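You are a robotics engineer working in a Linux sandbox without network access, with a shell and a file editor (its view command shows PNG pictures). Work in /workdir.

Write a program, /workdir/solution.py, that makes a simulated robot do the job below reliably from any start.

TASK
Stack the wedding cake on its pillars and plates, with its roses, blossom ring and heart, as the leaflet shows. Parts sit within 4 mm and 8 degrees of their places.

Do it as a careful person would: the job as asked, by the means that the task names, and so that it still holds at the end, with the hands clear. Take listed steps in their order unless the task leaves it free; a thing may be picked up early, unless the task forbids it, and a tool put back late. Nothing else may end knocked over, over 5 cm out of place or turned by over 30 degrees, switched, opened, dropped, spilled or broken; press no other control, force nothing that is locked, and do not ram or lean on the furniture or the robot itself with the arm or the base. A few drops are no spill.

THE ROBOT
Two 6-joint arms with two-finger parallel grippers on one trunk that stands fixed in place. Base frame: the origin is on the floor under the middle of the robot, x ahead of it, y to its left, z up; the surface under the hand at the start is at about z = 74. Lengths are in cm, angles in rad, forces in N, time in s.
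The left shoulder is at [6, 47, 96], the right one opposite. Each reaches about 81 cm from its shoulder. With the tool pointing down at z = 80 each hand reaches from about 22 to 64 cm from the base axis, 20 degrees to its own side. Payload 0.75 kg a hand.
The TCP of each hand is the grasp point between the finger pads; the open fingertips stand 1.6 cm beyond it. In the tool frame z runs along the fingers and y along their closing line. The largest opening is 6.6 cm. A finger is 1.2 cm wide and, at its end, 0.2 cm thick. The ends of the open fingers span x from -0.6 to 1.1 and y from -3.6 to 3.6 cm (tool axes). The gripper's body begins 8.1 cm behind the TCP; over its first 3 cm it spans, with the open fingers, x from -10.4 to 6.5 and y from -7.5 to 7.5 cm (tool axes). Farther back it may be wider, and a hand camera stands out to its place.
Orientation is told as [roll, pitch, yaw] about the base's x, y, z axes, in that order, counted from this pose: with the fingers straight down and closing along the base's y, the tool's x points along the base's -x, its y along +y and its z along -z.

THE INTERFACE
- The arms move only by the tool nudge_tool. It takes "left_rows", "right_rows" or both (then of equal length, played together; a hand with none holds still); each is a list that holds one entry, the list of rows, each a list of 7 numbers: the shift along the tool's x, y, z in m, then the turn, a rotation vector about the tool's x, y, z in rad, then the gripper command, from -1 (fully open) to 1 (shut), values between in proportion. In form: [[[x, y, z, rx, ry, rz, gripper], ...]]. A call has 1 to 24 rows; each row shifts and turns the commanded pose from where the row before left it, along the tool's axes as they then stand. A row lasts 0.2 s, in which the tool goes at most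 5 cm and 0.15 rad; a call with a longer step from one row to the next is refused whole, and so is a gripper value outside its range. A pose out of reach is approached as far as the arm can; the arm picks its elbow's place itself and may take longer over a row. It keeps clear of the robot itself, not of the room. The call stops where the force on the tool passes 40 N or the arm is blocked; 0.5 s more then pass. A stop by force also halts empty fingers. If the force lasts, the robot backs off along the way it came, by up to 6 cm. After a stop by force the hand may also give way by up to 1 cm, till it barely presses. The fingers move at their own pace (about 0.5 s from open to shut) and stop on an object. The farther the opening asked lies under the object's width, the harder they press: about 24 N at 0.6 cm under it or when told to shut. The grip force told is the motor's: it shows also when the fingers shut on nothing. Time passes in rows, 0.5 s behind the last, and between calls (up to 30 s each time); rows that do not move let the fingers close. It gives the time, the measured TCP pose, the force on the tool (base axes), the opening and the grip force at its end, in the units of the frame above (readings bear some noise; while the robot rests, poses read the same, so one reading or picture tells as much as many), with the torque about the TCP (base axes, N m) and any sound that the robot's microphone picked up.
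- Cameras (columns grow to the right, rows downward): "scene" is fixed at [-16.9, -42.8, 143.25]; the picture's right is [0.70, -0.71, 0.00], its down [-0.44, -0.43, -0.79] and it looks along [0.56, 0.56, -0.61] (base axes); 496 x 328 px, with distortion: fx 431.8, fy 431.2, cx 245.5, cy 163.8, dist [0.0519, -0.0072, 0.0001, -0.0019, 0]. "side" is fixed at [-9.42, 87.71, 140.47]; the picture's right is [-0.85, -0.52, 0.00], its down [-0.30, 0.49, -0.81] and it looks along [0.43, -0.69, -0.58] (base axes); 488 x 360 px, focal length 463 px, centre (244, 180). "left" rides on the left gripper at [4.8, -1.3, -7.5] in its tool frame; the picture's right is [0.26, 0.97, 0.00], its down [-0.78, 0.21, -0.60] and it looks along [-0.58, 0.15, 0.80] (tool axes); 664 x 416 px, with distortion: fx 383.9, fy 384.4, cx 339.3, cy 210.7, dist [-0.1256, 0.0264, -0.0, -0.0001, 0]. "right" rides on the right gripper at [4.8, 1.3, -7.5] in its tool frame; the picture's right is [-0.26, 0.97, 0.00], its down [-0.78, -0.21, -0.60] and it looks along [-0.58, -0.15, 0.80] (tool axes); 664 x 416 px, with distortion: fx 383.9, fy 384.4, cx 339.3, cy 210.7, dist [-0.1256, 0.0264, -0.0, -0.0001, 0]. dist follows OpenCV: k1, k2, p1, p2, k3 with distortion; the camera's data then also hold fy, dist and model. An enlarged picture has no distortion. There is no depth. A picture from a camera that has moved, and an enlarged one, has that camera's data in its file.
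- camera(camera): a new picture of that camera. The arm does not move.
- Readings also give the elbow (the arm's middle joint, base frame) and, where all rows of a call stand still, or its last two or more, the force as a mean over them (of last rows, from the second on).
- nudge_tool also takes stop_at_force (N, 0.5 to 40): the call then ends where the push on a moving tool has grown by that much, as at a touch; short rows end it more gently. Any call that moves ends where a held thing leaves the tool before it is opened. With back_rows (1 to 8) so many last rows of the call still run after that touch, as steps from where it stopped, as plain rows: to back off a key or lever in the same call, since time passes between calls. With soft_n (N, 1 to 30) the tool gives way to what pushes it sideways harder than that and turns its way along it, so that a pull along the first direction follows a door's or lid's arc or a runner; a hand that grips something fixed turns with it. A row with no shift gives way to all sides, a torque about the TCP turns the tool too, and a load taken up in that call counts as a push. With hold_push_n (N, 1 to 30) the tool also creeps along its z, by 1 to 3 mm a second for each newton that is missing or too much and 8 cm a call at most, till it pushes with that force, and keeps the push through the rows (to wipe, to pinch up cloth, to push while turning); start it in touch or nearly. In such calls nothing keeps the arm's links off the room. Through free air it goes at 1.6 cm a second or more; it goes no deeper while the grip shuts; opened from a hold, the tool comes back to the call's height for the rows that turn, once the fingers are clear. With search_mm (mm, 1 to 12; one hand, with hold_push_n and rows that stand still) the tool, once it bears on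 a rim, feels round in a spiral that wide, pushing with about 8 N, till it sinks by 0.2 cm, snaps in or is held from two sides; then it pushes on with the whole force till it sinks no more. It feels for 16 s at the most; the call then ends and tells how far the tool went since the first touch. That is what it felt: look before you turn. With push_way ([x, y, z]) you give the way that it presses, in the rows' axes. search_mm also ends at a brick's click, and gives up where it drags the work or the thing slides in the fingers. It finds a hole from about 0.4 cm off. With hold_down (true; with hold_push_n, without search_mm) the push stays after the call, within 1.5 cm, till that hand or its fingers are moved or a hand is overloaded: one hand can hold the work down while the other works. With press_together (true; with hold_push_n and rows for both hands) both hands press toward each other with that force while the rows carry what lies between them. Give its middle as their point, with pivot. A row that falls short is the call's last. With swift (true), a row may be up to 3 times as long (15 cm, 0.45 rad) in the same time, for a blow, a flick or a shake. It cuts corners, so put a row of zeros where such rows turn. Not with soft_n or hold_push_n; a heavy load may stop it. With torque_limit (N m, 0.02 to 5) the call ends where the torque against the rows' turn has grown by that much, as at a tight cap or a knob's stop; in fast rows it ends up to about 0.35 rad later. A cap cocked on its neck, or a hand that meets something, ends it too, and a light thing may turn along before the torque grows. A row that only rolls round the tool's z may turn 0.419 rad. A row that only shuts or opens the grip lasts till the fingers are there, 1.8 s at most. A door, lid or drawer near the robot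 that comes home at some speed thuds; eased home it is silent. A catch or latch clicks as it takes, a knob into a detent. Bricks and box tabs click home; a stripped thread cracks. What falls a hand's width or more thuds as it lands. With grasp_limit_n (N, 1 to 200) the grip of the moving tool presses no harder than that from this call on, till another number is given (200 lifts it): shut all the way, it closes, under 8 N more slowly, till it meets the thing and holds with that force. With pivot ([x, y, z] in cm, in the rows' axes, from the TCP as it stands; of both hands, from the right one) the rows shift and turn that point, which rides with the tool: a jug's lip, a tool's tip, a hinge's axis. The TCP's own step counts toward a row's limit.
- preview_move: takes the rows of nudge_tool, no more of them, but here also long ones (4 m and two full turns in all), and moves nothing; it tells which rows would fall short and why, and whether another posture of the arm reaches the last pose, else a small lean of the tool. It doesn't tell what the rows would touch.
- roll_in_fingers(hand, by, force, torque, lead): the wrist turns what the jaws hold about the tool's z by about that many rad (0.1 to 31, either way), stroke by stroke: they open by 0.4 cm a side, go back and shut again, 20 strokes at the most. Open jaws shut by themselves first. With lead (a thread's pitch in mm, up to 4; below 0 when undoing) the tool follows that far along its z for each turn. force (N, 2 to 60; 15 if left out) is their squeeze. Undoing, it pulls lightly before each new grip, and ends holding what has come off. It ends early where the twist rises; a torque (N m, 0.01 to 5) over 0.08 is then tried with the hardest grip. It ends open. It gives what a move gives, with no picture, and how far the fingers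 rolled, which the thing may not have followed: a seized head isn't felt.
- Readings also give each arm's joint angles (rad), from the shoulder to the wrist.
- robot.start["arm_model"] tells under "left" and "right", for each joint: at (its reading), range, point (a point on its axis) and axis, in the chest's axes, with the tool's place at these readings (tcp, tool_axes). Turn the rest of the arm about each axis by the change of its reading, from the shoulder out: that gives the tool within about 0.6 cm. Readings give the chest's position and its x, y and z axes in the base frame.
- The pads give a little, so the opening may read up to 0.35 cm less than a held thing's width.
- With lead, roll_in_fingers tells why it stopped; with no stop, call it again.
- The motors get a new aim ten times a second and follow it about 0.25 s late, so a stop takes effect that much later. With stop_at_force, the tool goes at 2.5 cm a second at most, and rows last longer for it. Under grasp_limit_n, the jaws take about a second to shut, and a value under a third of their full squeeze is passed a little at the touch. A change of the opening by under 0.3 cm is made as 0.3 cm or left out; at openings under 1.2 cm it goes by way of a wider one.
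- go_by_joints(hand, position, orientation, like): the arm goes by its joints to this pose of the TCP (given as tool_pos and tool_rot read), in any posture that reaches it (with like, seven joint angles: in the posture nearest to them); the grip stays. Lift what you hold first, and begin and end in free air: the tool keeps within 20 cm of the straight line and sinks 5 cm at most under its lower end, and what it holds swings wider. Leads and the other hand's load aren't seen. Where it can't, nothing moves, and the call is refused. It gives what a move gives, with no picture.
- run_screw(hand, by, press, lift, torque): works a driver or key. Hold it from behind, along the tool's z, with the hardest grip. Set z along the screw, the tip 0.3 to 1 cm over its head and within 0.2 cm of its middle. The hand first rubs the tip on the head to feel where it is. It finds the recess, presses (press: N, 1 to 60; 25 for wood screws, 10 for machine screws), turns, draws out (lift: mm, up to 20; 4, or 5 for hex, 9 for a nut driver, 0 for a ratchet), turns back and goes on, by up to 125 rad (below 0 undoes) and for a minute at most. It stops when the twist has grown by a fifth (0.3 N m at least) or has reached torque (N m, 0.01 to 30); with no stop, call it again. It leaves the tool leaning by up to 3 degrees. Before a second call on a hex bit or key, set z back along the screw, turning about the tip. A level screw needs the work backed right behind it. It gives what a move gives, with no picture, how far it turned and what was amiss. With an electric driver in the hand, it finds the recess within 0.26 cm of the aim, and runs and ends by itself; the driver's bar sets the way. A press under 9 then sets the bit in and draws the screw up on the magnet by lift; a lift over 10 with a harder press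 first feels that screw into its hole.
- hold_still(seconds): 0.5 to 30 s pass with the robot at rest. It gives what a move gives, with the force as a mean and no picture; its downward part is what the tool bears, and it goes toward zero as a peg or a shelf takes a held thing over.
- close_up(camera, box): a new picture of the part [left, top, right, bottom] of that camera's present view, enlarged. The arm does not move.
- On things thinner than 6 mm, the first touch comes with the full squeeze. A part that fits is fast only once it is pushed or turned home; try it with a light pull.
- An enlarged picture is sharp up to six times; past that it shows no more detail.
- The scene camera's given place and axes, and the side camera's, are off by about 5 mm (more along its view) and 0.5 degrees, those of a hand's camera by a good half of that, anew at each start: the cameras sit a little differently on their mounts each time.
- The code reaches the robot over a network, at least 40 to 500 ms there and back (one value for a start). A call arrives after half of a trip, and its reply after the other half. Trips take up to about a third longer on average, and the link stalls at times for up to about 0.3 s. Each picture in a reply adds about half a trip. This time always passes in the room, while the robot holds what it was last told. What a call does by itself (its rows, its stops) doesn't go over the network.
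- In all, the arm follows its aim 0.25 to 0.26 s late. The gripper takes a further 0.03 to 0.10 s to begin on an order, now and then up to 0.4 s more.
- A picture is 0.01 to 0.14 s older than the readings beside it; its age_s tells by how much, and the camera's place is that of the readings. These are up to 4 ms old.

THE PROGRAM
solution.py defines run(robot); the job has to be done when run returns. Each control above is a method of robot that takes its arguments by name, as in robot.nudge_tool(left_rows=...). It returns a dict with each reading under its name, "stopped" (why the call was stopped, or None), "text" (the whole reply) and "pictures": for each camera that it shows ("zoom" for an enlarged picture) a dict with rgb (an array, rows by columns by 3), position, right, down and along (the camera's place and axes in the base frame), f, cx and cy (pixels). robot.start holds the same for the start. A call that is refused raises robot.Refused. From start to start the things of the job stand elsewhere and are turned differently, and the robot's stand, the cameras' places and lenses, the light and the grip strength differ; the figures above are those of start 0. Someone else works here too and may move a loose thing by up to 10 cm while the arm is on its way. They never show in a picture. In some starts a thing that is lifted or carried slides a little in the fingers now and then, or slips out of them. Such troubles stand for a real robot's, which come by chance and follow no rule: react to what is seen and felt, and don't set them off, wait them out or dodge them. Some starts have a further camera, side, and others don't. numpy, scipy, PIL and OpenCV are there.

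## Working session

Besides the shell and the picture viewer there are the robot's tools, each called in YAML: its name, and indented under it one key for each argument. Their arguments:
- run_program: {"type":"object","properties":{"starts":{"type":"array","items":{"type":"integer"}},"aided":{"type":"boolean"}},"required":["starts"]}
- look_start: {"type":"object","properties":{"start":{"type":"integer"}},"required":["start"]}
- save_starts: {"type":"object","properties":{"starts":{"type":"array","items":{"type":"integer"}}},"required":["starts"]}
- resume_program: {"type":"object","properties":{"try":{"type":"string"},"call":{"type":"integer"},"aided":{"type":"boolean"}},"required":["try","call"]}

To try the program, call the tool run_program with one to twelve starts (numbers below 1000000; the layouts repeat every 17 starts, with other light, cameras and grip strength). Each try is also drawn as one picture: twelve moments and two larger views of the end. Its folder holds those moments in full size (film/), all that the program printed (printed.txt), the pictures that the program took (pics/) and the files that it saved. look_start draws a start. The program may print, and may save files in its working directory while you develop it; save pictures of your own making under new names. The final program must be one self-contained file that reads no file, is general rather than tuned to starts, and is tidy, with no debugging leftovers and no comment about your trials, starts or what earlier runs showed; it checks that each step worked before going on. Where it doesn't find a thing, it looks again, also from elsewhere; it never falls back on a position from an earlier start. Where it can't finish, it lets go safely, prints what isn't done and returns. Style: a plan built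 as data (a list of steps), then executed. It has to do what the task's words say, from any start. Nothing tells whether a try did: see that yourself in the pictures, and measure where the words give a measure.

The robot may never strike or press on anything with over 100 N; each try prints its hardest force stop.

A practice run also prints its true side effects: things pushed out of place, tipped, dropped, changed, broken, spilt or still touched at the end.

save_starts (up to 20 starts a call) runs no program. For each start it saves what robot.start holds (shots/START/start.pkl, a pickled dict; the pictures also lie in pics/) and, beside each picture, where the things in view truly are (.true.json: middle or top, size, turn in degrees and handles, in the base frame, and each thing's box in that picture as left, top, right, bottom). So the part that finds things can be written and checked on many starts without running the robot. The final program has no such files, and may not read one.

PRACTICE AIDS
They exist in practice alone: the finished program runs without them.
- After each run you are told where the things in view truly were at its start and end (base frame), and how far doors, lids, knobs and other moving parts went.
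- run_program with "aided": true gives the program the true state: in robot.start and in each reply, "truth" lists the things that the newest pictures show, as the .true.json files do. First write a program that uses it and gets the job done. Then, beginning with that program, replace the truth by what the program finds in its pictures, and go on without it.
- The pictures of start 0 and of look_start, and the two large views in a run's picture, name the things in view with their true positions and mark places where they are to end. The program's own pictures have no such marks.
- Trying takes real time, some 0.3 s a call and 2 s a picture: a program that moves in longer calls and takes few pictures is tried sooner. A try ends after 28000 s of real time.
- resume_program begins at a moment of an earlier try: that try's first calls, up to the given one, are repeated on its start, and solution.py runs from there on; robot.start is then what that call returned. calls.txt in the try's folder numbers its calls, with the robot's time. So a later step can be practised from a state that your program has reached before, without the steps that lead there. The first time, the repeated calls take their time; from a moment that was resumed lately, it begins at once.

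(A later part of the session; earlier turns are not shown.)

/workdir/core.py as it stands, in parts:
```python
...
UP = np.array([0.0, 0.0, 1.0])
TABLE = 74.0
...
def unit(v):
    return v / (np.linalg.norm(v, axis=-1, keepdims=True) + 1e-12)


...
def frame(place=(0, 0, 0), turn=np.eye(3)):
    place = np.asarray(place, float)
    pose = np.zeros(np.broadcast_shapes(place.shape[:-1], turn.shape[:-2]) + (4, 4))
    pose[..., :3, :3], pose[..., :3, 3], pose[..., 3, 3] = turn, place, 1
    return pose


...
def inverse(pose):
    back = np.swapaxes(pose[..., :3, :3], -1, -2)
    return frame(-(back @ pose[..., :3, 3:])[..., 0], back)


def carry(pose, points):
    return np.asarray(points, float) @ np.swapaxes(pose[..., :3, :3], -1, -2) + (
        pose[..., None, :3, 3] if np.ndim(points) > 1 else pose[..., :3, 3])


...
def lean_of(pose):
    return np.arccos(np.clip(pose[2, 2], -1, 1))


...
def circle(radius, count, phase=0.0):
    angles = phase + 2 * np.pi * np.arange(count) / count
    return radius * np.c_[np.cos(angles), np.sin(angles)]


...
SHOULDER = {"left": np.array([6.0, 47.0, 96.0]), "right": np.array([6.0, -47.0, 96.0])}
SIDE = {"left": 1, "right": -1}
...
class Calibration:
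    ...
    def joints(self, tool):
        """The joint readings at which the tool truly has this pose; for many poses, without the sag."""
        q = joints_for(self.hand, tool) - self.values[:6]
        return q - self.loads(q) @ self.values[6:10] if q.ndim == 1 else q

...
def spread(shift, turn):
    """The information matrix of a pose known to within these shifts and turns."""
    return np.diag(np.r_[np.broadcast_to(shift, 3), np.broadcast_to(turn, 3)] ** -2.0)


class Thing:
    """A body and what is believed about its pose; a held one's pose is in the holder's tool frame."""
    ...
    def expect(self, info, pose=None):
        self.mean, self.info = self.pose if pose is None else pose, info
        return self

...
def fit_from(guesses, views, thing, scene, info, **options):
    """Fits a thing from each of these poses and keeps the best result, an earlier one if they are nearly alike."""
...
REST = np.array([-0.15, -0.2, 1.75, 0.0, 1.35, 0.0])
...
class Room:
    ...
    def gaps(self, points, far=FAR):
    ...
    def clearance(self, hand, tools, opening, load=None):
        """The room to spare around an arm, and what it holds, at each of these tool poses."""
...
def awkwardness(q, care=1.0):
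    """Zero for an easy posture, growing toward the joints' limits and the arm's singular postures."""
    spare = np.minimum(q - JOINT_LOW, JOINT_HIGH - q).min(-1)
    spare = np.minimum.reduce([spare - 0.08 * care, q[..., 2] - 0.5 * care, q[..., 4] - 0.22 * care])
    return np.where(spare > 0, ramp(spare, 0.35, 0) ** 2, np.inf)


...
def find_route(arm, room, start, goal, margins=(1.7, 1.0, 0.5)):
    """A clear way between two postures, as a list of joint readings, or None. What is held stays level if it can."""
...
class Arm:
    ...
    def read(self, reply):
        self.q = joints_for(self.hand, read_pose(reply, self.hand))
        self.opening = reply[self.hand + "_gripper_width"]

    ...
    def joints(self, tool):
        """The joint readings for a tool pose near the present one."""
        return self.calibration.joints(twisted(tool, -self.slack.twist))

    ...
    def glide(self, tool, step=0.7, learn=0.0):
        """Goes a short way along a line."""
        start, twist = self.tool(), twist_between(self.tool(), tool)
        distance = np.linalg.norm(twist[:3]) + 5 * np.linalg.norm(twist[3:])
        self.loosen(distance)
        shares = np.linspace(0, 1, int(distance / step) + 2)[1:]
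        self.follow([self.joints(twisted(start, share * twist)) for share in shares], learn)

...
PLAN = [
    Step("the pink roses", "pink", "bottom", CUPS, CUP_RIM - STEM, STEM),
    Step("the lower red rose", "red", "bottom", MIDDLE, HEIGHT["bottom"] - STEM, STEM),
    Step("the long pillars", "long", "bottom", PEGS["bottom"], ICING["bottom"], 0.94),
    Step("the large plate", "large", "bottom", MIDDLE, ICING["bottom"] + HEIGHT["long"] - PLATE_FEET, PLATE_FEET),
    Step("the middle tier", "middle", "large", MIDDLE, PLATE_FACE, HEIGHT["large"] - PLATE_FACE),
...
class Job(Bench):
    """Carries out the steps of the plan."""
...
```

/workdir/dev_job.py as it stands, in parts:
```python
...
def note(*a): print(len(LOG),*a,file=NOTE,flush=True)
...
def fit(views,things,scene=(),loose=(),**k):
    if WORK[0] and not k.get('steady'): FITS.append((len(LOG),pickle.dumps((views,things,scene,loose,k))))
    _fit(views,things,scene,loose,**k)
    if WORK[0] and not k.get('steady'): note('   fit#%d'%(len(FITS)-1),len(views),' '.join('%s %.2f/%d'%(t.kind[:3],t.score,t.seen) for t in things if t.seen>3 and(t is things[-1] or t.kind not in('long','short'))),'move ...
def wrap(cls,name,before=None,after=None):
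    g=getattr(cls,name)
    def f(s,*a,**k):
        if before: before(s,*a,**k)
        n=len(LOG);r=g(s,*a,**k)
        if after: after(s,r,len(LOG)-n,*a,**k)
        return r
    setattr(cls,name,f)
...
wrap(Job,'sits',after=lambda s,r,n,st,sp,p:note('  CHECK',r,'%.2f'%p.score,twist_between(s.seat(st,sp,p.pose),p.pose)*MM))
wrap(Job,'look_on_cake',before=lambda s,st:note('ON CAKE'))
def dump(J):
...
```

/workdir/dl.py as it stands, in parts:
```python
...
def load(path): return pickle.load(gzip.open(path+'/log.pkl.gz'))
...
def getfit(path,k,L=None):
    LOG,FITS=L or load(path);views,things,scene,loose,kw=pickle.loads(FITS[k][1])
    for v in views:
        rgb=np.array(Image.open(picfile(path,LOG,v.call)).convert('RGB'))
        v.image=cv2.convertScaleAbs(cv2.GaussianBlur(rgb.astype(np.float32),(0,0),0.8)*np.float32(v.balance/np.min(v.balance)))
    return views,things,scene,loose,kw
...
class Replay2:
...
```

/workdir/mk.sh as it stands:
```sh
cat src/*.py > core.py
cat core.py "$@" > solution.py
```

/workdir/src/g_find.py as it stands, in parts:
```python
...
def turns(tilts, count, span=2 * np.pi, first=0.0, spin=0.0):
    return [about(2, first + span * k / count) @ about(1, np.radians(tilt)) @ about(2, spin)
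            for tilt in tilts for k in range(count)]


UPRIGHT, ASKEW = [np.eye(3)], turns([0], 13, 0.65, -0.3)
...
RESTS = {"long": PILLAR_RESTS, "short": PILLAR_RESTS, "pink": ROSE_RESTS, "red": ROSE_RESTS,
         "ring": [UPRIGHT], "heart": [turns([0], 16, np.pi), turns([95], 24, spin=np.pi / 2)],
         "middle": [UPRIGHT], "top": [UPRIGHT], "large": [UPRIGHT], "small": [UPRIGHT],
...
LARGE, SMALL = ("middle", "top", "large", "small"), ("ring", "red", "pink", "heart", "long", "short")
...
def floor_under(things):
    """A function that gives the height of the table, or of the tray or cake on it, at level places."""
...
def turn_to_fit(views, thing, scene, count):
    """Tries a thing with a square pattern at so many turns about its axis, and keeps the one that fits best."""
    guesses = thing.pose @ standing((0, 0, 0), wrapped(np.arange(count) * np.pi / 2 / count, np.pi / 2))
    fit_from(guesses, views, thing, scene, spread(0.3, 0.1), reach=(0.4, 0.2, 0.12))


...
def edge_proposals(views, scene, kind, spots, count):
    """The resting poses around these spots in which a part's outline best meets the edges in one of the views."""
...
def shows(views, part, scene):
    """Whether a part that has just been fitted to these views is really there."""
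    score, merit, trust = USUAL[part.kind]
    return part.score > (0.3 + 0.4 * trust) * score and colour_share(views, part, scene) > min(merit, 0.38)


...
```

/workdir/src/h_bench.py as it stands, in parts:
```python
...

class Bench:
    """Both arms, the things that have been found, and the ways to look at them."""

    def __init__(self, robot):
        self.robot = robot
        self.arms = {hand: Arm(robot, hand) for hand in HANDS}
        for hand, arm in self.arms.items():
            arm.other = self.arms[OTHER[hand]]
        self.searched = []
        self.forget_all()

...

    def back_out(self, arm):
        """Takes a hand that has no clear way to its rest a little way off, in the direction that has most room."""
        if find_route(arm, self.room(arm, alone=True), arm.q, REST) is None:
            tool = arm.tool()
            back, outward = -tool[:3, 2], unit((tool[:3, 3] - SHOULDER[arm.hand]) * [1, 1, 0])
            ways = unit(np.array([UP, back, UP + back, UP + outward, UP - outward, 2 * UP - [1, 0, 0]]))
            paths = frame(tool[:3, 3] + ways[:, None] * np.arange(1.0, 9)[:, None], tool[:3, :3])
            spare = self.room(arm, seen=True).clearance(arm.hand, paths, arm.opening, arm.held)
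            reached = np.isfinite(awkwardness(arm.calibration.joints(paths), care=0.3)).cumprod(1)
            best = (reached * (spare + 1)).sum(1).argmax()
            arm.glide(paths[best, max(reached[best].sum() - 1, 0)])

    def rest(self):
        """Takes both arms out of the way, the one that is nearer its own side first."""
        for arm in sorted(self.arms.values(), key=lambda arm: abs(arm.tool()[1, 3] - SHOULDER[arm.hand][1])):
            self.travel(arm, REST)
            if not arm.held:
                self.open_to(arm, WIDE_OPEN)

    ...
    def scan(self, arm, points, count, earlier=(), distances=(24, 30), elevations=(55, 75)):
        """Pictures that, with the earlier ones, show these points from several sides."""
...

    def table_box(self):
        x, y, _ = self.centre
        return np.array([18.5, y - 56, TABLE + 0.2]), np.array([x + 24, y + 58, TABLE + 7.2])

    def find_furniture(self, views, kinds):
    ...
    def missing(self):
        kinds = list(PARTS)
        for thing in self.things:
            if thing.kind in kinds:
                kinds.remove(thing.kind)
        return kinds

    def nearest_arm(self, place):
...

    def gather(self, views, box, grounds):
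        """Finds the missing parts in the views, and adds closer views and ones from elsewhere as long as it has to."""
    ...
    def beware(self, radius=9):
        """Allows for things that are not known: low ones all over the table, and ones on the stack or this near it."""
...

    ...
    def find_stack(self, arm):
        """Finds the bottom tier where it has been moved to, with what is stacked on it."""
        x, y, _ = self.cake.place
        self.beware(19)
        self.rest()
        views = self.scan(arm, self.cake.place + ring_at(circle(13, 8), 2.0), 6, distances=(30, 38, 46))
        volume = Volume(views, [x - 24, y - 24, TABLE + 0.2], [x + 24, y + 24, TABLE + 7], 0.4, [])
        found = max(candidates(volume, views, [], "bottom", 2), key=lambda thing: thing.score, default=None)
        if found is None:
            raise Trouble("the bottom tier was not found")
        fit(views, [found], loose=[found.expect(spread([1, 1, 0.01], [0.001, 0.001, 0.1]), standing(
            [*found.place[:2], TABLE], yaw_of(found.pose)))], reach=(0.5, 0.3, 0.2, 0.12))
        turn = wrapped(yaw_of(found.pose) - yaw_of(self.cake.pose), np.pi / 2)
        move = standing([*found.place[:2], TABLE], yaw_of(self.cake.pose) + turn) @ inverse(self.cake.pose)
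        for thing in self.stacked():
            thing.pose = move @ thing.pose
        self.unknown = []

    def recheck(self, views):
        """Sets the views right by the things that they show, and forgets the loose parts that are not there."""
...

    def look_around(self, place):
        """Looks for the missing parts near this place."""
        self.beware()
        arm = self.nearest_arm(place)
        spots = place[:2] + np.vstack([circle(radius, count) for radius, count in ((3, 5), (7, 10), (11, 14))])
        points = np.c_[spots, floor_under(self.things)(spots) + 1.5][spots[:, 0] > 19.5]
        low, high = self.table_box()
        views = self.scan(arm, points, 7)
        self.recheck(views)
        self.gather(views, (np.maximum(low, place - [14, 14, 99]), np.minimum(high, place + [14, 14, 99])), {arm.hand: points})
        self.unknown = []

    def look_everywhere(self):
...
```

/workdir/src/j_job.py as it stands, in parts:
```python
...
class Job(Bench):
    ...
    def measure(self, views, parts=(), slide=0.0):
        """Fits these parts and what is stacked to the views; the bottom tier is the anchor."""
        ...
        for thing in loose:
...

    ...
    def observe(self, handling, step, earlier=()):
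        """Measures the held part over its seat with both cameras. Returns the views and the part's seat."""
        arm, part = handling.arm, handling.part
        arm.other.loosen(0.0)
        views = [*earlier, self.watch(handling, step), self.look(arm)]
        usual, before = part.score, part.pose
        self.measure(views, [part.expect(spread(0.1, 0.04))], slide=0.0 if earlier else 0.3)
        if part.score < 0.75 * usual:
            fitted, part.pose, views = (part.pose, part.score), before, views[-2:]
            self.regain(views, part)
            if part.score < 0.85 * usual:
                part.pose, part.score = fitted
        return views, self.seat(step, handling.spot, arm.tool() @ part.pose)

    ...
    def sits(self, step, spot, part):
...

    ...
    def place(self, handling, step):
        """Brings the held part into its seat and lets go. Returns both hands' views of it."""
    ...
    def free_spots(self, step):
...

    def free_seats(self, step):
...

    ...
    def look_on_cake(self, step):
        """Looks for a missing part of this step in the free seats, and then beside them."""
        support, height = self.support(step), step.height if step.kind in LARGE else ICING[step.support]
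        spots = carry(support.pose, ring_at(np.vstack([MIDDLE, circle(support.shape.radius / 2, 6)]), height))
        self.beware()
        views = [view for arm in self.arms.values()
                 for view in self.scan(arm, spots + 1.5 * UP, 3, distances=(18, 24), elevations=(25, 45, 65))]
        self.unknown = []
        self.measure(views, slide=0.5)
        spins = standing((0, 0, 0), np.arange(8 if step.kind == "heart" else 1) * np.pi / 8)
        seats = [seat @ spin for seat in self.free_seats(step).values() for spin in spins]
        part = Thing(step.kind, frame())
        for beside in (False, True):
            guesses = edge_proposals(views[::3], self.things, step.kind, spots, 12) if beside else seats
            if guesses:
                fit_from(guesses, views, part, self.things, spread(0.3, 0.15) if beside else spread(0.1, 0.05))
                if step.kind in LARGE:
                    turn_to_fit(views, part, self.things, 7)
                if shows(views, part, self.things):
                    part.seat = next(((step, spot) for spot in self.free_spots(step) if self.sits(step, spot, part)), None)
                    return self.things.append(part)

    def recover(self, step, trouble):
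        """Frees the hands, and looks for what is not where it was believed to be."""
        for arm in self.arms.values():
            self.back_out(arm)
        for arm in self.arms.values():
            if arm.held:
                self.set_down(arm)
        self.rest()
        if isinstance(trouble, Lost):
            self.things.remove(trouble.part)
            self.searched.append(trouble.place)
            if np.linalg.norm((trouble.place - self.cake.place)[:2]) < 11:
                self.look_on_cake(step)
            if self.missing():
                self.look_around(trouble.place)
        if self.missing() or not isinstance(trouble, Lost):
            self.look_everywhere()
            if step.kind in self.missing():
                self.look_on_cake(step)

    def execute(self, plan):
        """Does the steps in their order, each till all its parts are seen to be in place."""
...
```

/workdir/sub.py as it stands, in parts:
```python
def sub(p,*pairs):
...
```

View /workdir/view/a.png

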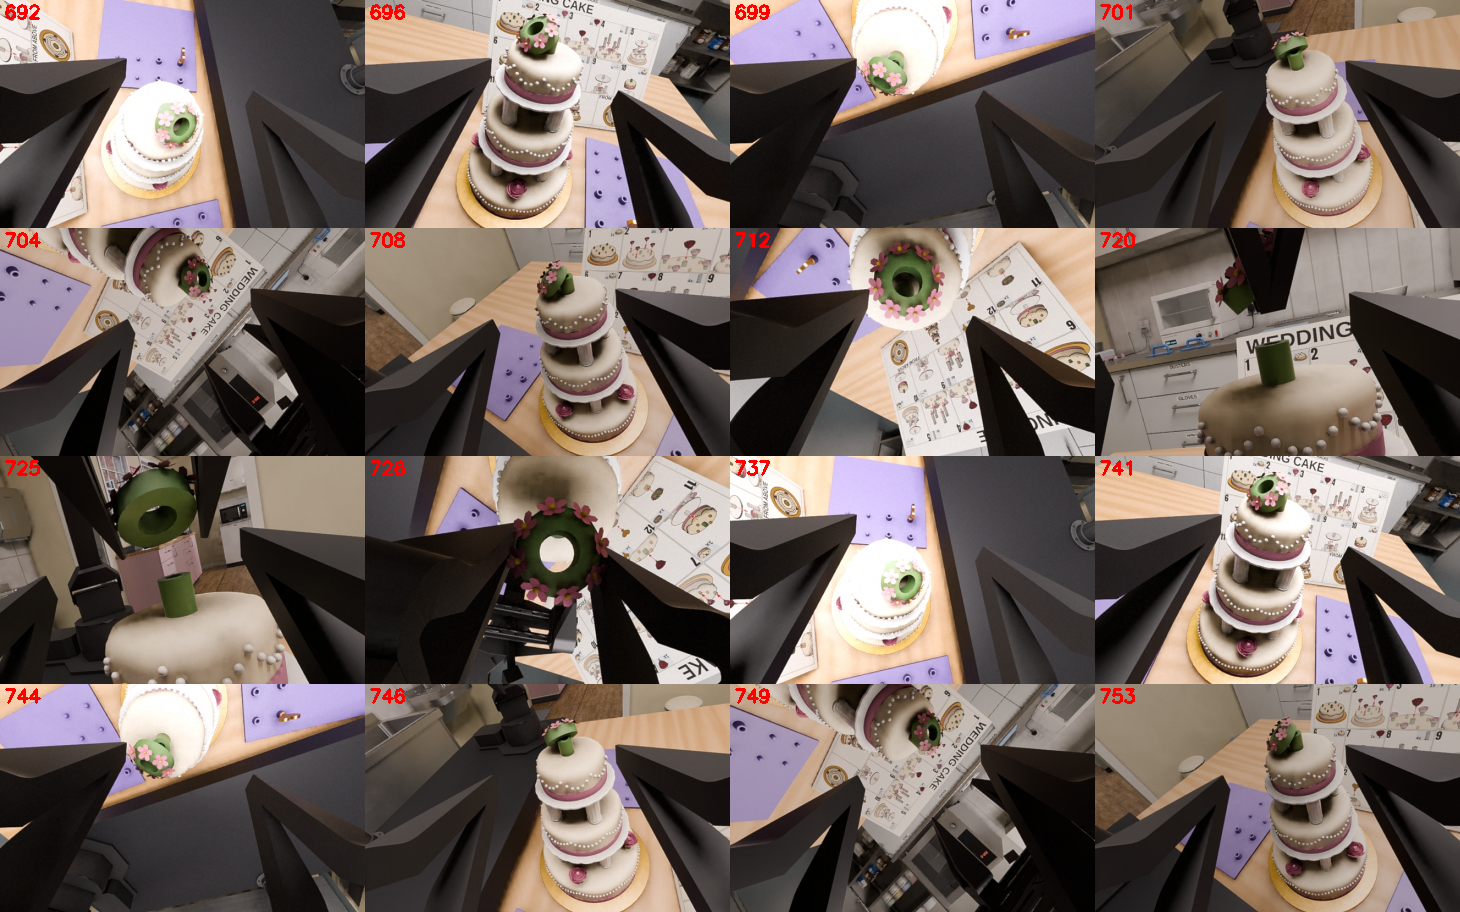

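```bash
cd /workdir; cat > /tmp/e.py <<'EOF'
from sub import sub
sub('src/h_bench.py',
('''    def back_out(self, arm):
        """Takes a hand that has no clear way to its rest a little way off, in the direction that has most room."""
        if find_route(arm, self.room(arm, alone=True), arm.q, REST) is None:
            tool = arm.tool()
            back, outward = -tool[:3, 2], unit((tool[:3, 3] - SHOULDER[arm.hand]) * [1, 1, 0])
            ways = unit(np.array([UP, back, UP + back, UP + outward, UP - outward, 2 * UP - [1, 0, 0]]))
            paths = frame(tool[:3, 3] + ways[:, None] * np.arange(1.0, 9)[:, None], tool[:3, :3])
            spare = self.room(arm, seen=True).clearance(arm.hand, paths, arm.opening, arm.held)
            reached = np.isfinite(awkwardness(arm.calibration.joints(paths), care=0.3)).cumprod(1)
            best = (reached * (spare + 1)).sum(1).argmax()
            arm.glide(paths[best, max(reached[best].sum() - 1, 0)])
''','''    def edge_away(self, arm, ways, length):
        """Shifts the tool as far as it reaches, up to this length, along that one of the ways which has most room."""
        tool = arm.tool()
        paths = frame(tool[:3, 3] + unit(ways)[:, None] * np.arange(0.5, length, 0.5)[:, None], tool[:3, :3])
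        spare = self.room(arm, seen=True).clearance(arm.hand, paths, arm.opening, arm.held)
        reached = np.isfinite(awkwardness(arm.calibration.joints(paths), care=0.3)).cumprod(1)
        best = (reached * (spare + 1)).sum(1).argmax()
        if reached[best].any():
            arm.glide(paths[best, reached[best].sum() - 1])

    def back_out(self, arm):
        """Lifts a held part that may stand in something, and frees a hand that has no clear way to its rest."""
        tool, room = arm.tool(), self.room(arm, alone=True, seen=True)
        if arm.held and room.gaps(carry(tool @ arm.held.pose, arm.held.shape.skin)).min() < 1.0:
            self.edge_away(arm, UP[None], 4)
        if find_route(arm, self.room(arm, alone=True), arm.q, REST) is None:
            back, outward = -tool[:3, 2], unit((tool[:3, 3] - SHOULDER[arm.hand]) * [1, 1, 0])
            self.edge_away(arm, np.array([UP, back, UP + back, UP + outward, UP - outward, 2 * UP - [1, 0, 0]]), 8.5)
'''),
('''        self.beware(19)
        self.rest()
''','''        for each in self.arms.values():
            self.back_out(each)
        self.rest()
        self.beware(19)
'''),
('''    def look_around(self, place):
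        """Looks for the missing parts near this place."""
        self.beware()
        arm = self.nearest_arm(place)
        spots = place[:2] + np.vstack([circle(radius, count) for radius, count in ((3, 5), (7, 10), (11, 14))])
        points = np.c_[spots, floor_under(self.things)(spots) + 1.5][spots[:, 0] > 19.5]
        low, high = self.table_box()
        views = self.scan(arm, points, 7)
        self.recheck(views)
        self.gather(views, (np.maximum(low, place - [14, 14, 99]), np.minimum(high, place + [14, 14, 99])), {arm.hand: points})
        self.unknown = []
''','''    def search(self, arm, spots, count):
        """Looks for the missing parts around these spots of the table, with so many pictures to begin with."""
        points = np.c_[spots, floor_under(self.things)(spots) + 1.5][spots[:, 0] > 19.5]
        self.beware()
        views = self.scan(arm, points, count) if len(points) else []
        if views:
            self.recheck(views)
            self.gather(views, box_around(points), {arm.hand: points})
        self.unknown = []

    def look_around(self, place):
        spots = place[:2] + np.vstack([circle(radius, count) for radius, count in ((3, 5), (7, 10), (11, 14))])
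        self.search(self.nearest_arm(place), spots, 7)

    def look_afar(self):
        """Looks behind the trays and beyond their ends, as far as the arms reach."""
        leaflet = next(thing for thing in self.things if thing.kind == "leaflet")
        x, y = np.mgrid[-17:40:3.3, -2:62:3.3].reshape(2, -1)
        for hand, arm in self.arms.items():
            points = self.centre + np.c_[x, SIDE[hand] * y, np.full(len(x), 2.0)]
            local, (low, high) = carry(inverse(leaflet.pose), points), bounds(leaflet.shape.corners)
            behind = (local[:, 0] > low[0]) & (local[:, 1] > low[1]) & (local[:, 1] < high[1])
            near = np.linalg.norm(points - SHOULDER[hand], axis=1) < 78
            if self.missing():
                self.search(arm, points[near & ~behind & ((x > 11) | (y > 48)), :2], 10)
'''),
('''    def table_box(self):
        x, y, _ = self.centre
        return np.array([18.5, y - 56, TABLE + 0.2]), np.array([x + 24, y + 58, TABLE + 7.2])
''','''    def table_box(self):
        return box_around(self.centre + [[-40, -53, 0], [21, 55, 0]])
'''),
('''

class Bench:''','''

def bounds(points):
    return points.min(0), points.max(0)


def box_around(points):
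    """The corners of the room over the table in which parts near these points are sought."""
    low, high = bounds(points)
    return np.array([max(low[0] - 3, 18.5), low[1] - 3, TABLE + 0.2]), np.array([*high[:2] + 3, TABLE + 7.2])


class Bench:'''))
sub('src/g_find.py',('''"ring": [UPRIGHT], "heart"''','''"ring": [UPRIGHT, turns([25, 45], 10)], "heart"'''))
sub('src/j_job.py',
('''            if part.score < 0.85 * usual:
                part.pose''','''            if part.score < 0.85 * usual or part.seen < 9:
                part.pose'''),
('''        seats = [seat @ spin for seat in self.free_seats(step).values() for spin in spins]
        part = Thing(step.kind, frame())
        for beside in (False, True):
            guesses = edge_proposals(views[::3], self.things, step.kind, spots, 12) if beside else seats
            if guesses:
                fit_from(guesses, views, part, self.things, spread(0.3, 0.15) if beside else spread(0.1, 0.05))
                if step.kind in LARGE:
                    turn_to_fit(views, part, self.things, 7)
                if shows(views, part, self.things):
                    part.seat = next(((step, spot) for spot in self.free_spots(step) if self.sits(step, spot, part)), None)
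                    return self.things.append(part)
''','''        part, guesses = Thing(step.kind, frame()), []
        for spot, seat in self.free_seats(step).items():
            fit_from(seat @ spins, views, part, self.things, spread(0.1, 0.05))
            if step.kind in LARGE:
                turn_to_fit(views, part, self.things, 7)
                self.measure(views, [part.expect(spread(0.15, 0.05))], slide=0.3)
            if shows(views, part, self.things) and self.sits(step, spot, part):
                part.seat = step, spot
                return self.things.append(part)
            guesses.append(part.pose)
        fits = []
        for guess in guesses + edge_proposals(views[::3], self.things, step.kind, spots, 12):
            part = Thing(step.kind, guess).expect(spread(0.3, 0.15))
            fit(views, [part], self.things, [part], steady=True)
            if step.kind in LARGE:
                turn_to_fit(views, part, self.things, 7)
            if shows(views, part, self.things):
                fits.append(part)
        if fits:
            self.things.append(max(fits, key=lambda part: part.score))
'''),
('''            if step.kind in self.missing():
                self.look_on_cake(step)
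''','''            if step.kind in self.missing():
                self.look_on_cake(step)
            self.look_afar()
'''))
sub('dev_job.py',("wrap(Job,'look_on_cake'","wrap(Job,'look_afar',before=lambda s:s.missing() and note('AFAR'))\nwrap(Job,'look_on_cake'"))
EOF
PYTHONPATH=. python /tmp/e.py; sh mk.sh dev_job.py; grep -n "leaflet" -A4 src/c_shapes.py | head -30; cat t57.py; grep -n "ON CAKE" -A3 runs/023_start35/notes.txt | grep "fit#" | cut -c1-150;  grep -n "ON CAKE" -A3 runs/023_start46/notes.txt | grep "fit#" | cut -c1-100 | head -8
```

```text
119:    "leaflet": Shape([Solid([ring_at(oblong(x, x + 0.3, -LEAFLET_HALF, LEAFLET_HALF), z)
120-                             for x, z in ((0, 0.1), (15.25, 26.5))], "white", step=1.0),
121-                      Solid([ring_at(oblong(x, 15.4, -LEAFLET_HALF - 1.5, LEAFLET_HALF + 1.5), z)
122-                             for x, z in ((0.4, 0.2), (15.3, 26))], "white", weight=0, step=100)]),
123-    "finger+": finger(1),
from dl import *
path='runs/023_start42';L=load(path)[0]
J=state(path,75,580);A=J.arms['left']
stack=Room([(t.shape,t.pose) for t in J.stacked()])
def poses(i,h):
    # commanded poses, reckoned back from the end reading
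    rows=np.array(L[i][1][h+'_rows'][0]);P=[np.eye(4)]
    for r in rows: P.append(P[-1]@frame(r[:3]*100,Rotation.from_rotvec(r[3:6]).as_matrix()))
    j=max(k for k in range(i) if h+'_tool_pos' in L[k][2])
    return read_pose(L[j][2],h)@np.array(P)
post=[t for t in J.things if t.kind=='large'][0];top=carry(post.pose,3.4*UP);print('post top',top,A.slack.twist)
v=getfit(path,75)[0][-1];A.slack=v.postures['left'].slack
for P in poses(580,'left')[:12]:
    T=twisted(A.calibration.tool(joints_for('left',P)),A.slack.twist);tier=T@A.held.pose
    print(P[:3,3],tier[:3,3]-top,round(lean_of(tier)*57,1),stack.clearance('left',T[None],1.4,A.held),A.held.shape.distance(carry(inverse(tier),top[None]),5))
for i in range(588,626):
    for h in HANDS:
        if h+'_rows' in L[i][1]:
            B=J.arms[h];T=np.array([B.calibration.tool(joints_for(h,P)) for P in poses(i,h)]);print(i,h,stack.clearance(h,T,6.6).min().round(1),end='; ')
27-126    fit#7 6 bot 0.65/402 moved [-2.77  5.94  0.13 -0.07  0.08  0.2 ] slack [ 0.75  0.39  1.01 -0.15  0.02 -0.2 ]
113-273    fit#35 6 bot 0.47/280 moved [-2.77  5.94  0.13 -0.07  0.08  0.2 ] slack [-0.71  0.28 -0.76  0.17  0.04  0.01]
136-322    fit#41 6 bot 0.40/282 moved [-2.77  5.94  0.13 -0.07  0.08  0.2 ] slack [-0.67 -0.36 -1.28  0.3   0.02  0.39]
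233-486    fit#70 6 bot 0.22/145 lon 0.18/101 moved [ 0.43 -0.3  -0.31 -0.25  0.02  0.06] slack [-0.98  4.47 -1.59 -0.86 -0.65  0.29]
259-539    fit#77 6 bot 0.33/89 lar 0.26/137 moved [-0.69 -0.22  0.14  0.03 -0.14  0.11] slack [-0.    0.96  0.12 -0.24 -0.19 -0.21]
285-589    fit#85 6 bot 0.64/23 lar 0.62/20 mid 0.52/171 moved [-0.61 -0.1   0.21 -0.2   0.07 -0.78] slack [ 0.72 -0.59 -1.63 -0.03 -0.04 -0.05]
308-637    fit#91 6 bot 0.40/131 lar 0.57/42 mid 0.60/160 moved [-0.97  0.05  0.32 -0.45  0.33 -0.76] slack [ 0.43  0.26 -0.95 -0.19  0.04  0.14]
391-789    fit#116 6 bot 0.47/24 lar 0.48/19 mid 0.24/38 sho 0.10/97 moved [-0.81  1.05 -0.02 -0.51  0.34  0.12] slack [-0.58 -0.58 -0.81 -0.47 -0.73 
392-811    fit#117 7 bot 0.37/244 lef 0.62/49 rig 0.58/80 top 0.50/34 rin 0.72/12 lar 0.54/55 mid 0.42/63 sho 0.22/37 moved [-0.81  1.05 -0.02 -0.51  
397-917    fit#120 6 bot 0.45/53 lar 0.47/26 mid 0.33/39 sho 0.12/97 moved [ 1.65  3.    0.39 -0.73  0.41  0.06] slack [-1.11  0.3   0.08 -0.34 -0.44 
429-987    fit#130 6 bot 0.34/112 lar 0.64/40 mid 0.42/48 sma 0.31/129 moved [-1.28 -0.97  0.27 -0.12  0.29 -0.02] slack [ 1.98  0.66 -0.3  -0.16 -0.0
461-1041    fit#141 6 bot 0.33/62 lar 0.66/25 mid 0.45/26 sma 0.56/34 top 0.48/101 moved [-0.87  0.45 -0.56  0.16 -0.54 -0.05] slack [ 1.18  0.49 -1.1
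505-1130    fit#155 6 bot 0.33/91 lar 0.67/34 mid 0.45/34 sma 0.52/34 top 0.33/75 moved [-0.58  0.42 -0.2  -0.05 -0.6  -0.03] slack [ 1.7   1.17 -0.01
26-127    fit#7 6 bot 0.65/424 moved [-27.25 -10.28   0.21  -0.07   0.02   2.1 ] slack [ 0.35 -0.88 
27-147    fit#8 7 bot 0.58/462 lef 0.50/49 rig 0.51/51 lar 0.68/24 sma 0.62/21 top 0.29/3 rin 0.66/1
32-243    fit#11 6 bot 0.65/426 moved [-27.25 -10.28   0.21  -0.07   0.02   2.1 ] slack [ 0.37 -0.97
103-423    fit#36 6 bot 0.56/303 moved [-27.25 -10.28   0.21  -0.07   0.02   2.1 ] slack [-1.74 -0.6
159-534    fit#58 6 bot 0.44/272 moved [-26.81 -11.3    0.    -0.     0.     2.17] slack [-1.18 -1.6
188-606    fit#67 6 bot 0.50/250 moved [-26.4   -9.96   0.    -0.     0.     1.99] slack [ 0.41 -0.7
282-781    fit#95 6 bot 0.24/147 lon 0.15/101 moved [ 0.5   0.22 -0.39  0.42  0.09  0.05] slack [-0.
309-833    fit#102 6 bot 0.43/70 lar 0.26/134 moved [ 0.81  0.09  0.34  0.   -0.07 -1.11] slack [-0.
```

```bash
cd /workdir; cat > t58.py <<'EOF'
from dl import *
import re
def oncake(path,k,L):
    R=Replay2(path);J=Job(R);views,things,scene,loose,kw=getfit(path,k,L)
    J.things=scene;J.cake=scene[0]
    for t in scene:
        if t.seat: t.seat=([s for s in PLAN if s.name==t.seat[0]][0],t.seat[1])
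    step=next(s for s in PLAN if J.free_spots(s));V=[views[:3],views[3:]];J.scan=lambda *a,**k:V.pop(0);n=len(scene);t=time.time()
    J.look_on_cake(step)
    p=J.things[-1]
    print(path[-2:],k,step.kind,*((p.seat and p.seat[1],'%.2f'%p.score,p.place-J.cake.place,round(lean_of(p.pose)*57)) if len(J.things)>n else ('NONE',)),'%.0fs'%(time.time()-t),flush=True)
    return J,views
if __name__=='__main__':
  for path in sys.argv[1:]:
    L=load(path);N=open(path+'/notes.txt').read().split('\n');seen=0
    for i,l in enumerate(N):
        if 'ON CAKE' in l:
            m=re.search(r'fit#(\d+)',' '.join(N[i+1:i+4]))
            if m and seen<13: seen+=1;oncake(path,int(m.group(1)),L)
EOF
(python t58.py runs/023_start35 runs/023_start34 runs/023_start36 runs/023_start48 > /tmp/a.txt 2>&1 &) ; timeout 560 python t58.py runs/023_start46 runs/023_start38 ; cat /tmp/a.txt
```

```text
46 7 pink 0 0.28 [7.19 0.01 6.53] 2 0s
46 11 pink 0 0.28 [7.17 0.01 6.54] 2 0s
46 36 pink 0 0.27 [7.23 0.04 6.48] 1 0s
46 58 red 0 0.36 [ 0.03 -0.05  7.06] 2 0s
46 67 long 3 0.62 [ 3.65 -3.76  6.51] 0 1s
46 95 large 0 0.73 [ 0.01 -0.05 12.04] 0 2s
46 102 middle 0 0.77 [ 0.1  -0.05 13.14] 0 2s
46 110 red 0 0.35 [ 0.1   0.04 18.26] 1 1s
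46 116 short 3 0.68 [ 2.76 -2.62 17.67] 0 1s
46 145 small 0 0.74 [-0.04  0.01 21.6 ] 0 2s
46 153 top 0 0.64 [ 0.02  0.12 22.44] 1 3s
46 164 ring 0 0.51 [-0.09  0.13 26.43] 1 1s
46 170 heart 0 0.40 [-0.05  0.11 27.21] 2 1s
38 127 ring None 0.64 [-0.54  0.82 27.67] 40 6s
38 131 ring None 0.62 [-0.43  0.87 27.67] 40 6s
38 135 ring None 0.66 [-0.44  0.83 27.67] 41 6s
38 138 ring None 0.63 [-0.44  0.84 27.68] 40 6s
38 141 ring None 0.59 [-0.44  0.87 27.65] 41 6s
38 144 ring None 0.64 [-0.44  0.88 27.66] 41 6s
38 147 ring None 0.62 [-0.49  0.86 27.64] 41 6s
38 150 ring None 0.62 [-0.52  0.82 27.63] 41 5s
38 153 ring None 0.57 [-0.53  0.85 27.67] 40 6s
38 156 ring None 0.64 [-0.51  0.84 27.66] 41 5s
38 159 ring None 0.65 [-0.49  0.83 27.68] 40 6s
38 162 ring None 0.65 [-0.49  0.86 27.69] 40 6s
38 165 ring None 0.65 [-0.5   0.72 27.69] 41 5s
35 7 pink 0 0.38 [7.26 0.03 6.52] 1 0s
35 35 red 0 0.37 [ 0.04 -0.03  7.05] 1 0s
35 41 long 2 0.69 [-3.67 -3.76  6.51] 0 0s
35 70 large 0 0.73 [-0.06  0.01 12.07] 0 2s
35 77 middle 0 0.76 [-0.06 -0.03 13.09] 0 2s
35 85 red 0 0.38 [ 0.01  0.03 18.23] 1 1s
35 91 short 0 0.69 [ 2.66  2.7  17.62] 0 1s
35 116 small 0 0.72 [-0.13 -0.   21.58] 0 2s
35 120 small 0 0.70 [-0.23  0.04 21.52] 0 2s
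35 130 top 0 0.66 [-0.02 -0.18 22.48] 1 2s
35 141 ring 0 0.52 [-0.08  0.09 26.39] 1 1s
35 155 heart None 0.34 [-0.09 -0.03 27.21] 3 11s
34 3 pink None 0.49 [3.77 0.75 6.53] 52 6s
34 11 pink 2 0.36 [-7.22 -0.36  6.54] 1 0s
34 39 red 0 0.42 [ 0.07 -0.05  7.11] 2 0s
34 45 long 2 0.59 [-3.56 -3.97  6.45] 0 0s
34 82 large 0 0.71 [ 0.02 -0.01 12.04] 0 2s
34 89 middle 0 0.76 [ 0.05 -0.01 13.09] 0 2s
34 97 red 0 0.35 [ 0.03  0.07 18.21] 1 1s
34 103 short 3 0.68 [ 2.94 -2.46 17.65] 0 1s
34 129 small 0 0.68 [-0.09 -0.04 21.58] 0 2s
34 140 top 0 0.63 [ 0.09 -0.05 22.46] 1 2s
34 147 ring 0 0.47 [ 0.02 -0.01 26.42] 1 1s
34 154 heart 0 0.36 [-0.06  0.03 27.09] 1 1s
36 37 long None 0.52 [-3.88 -1.55  7.4 ] 89 11s
48 35 red None 0.52 [ 0.33 -2.56  6.41] 4 5s
```

```bash
cd /workdir; sh mk.sh dev_job.py; python -c "import ast;ast.parse(open('solution.py').read())"; grep -c INJECT solution.py
```

```text
0
```

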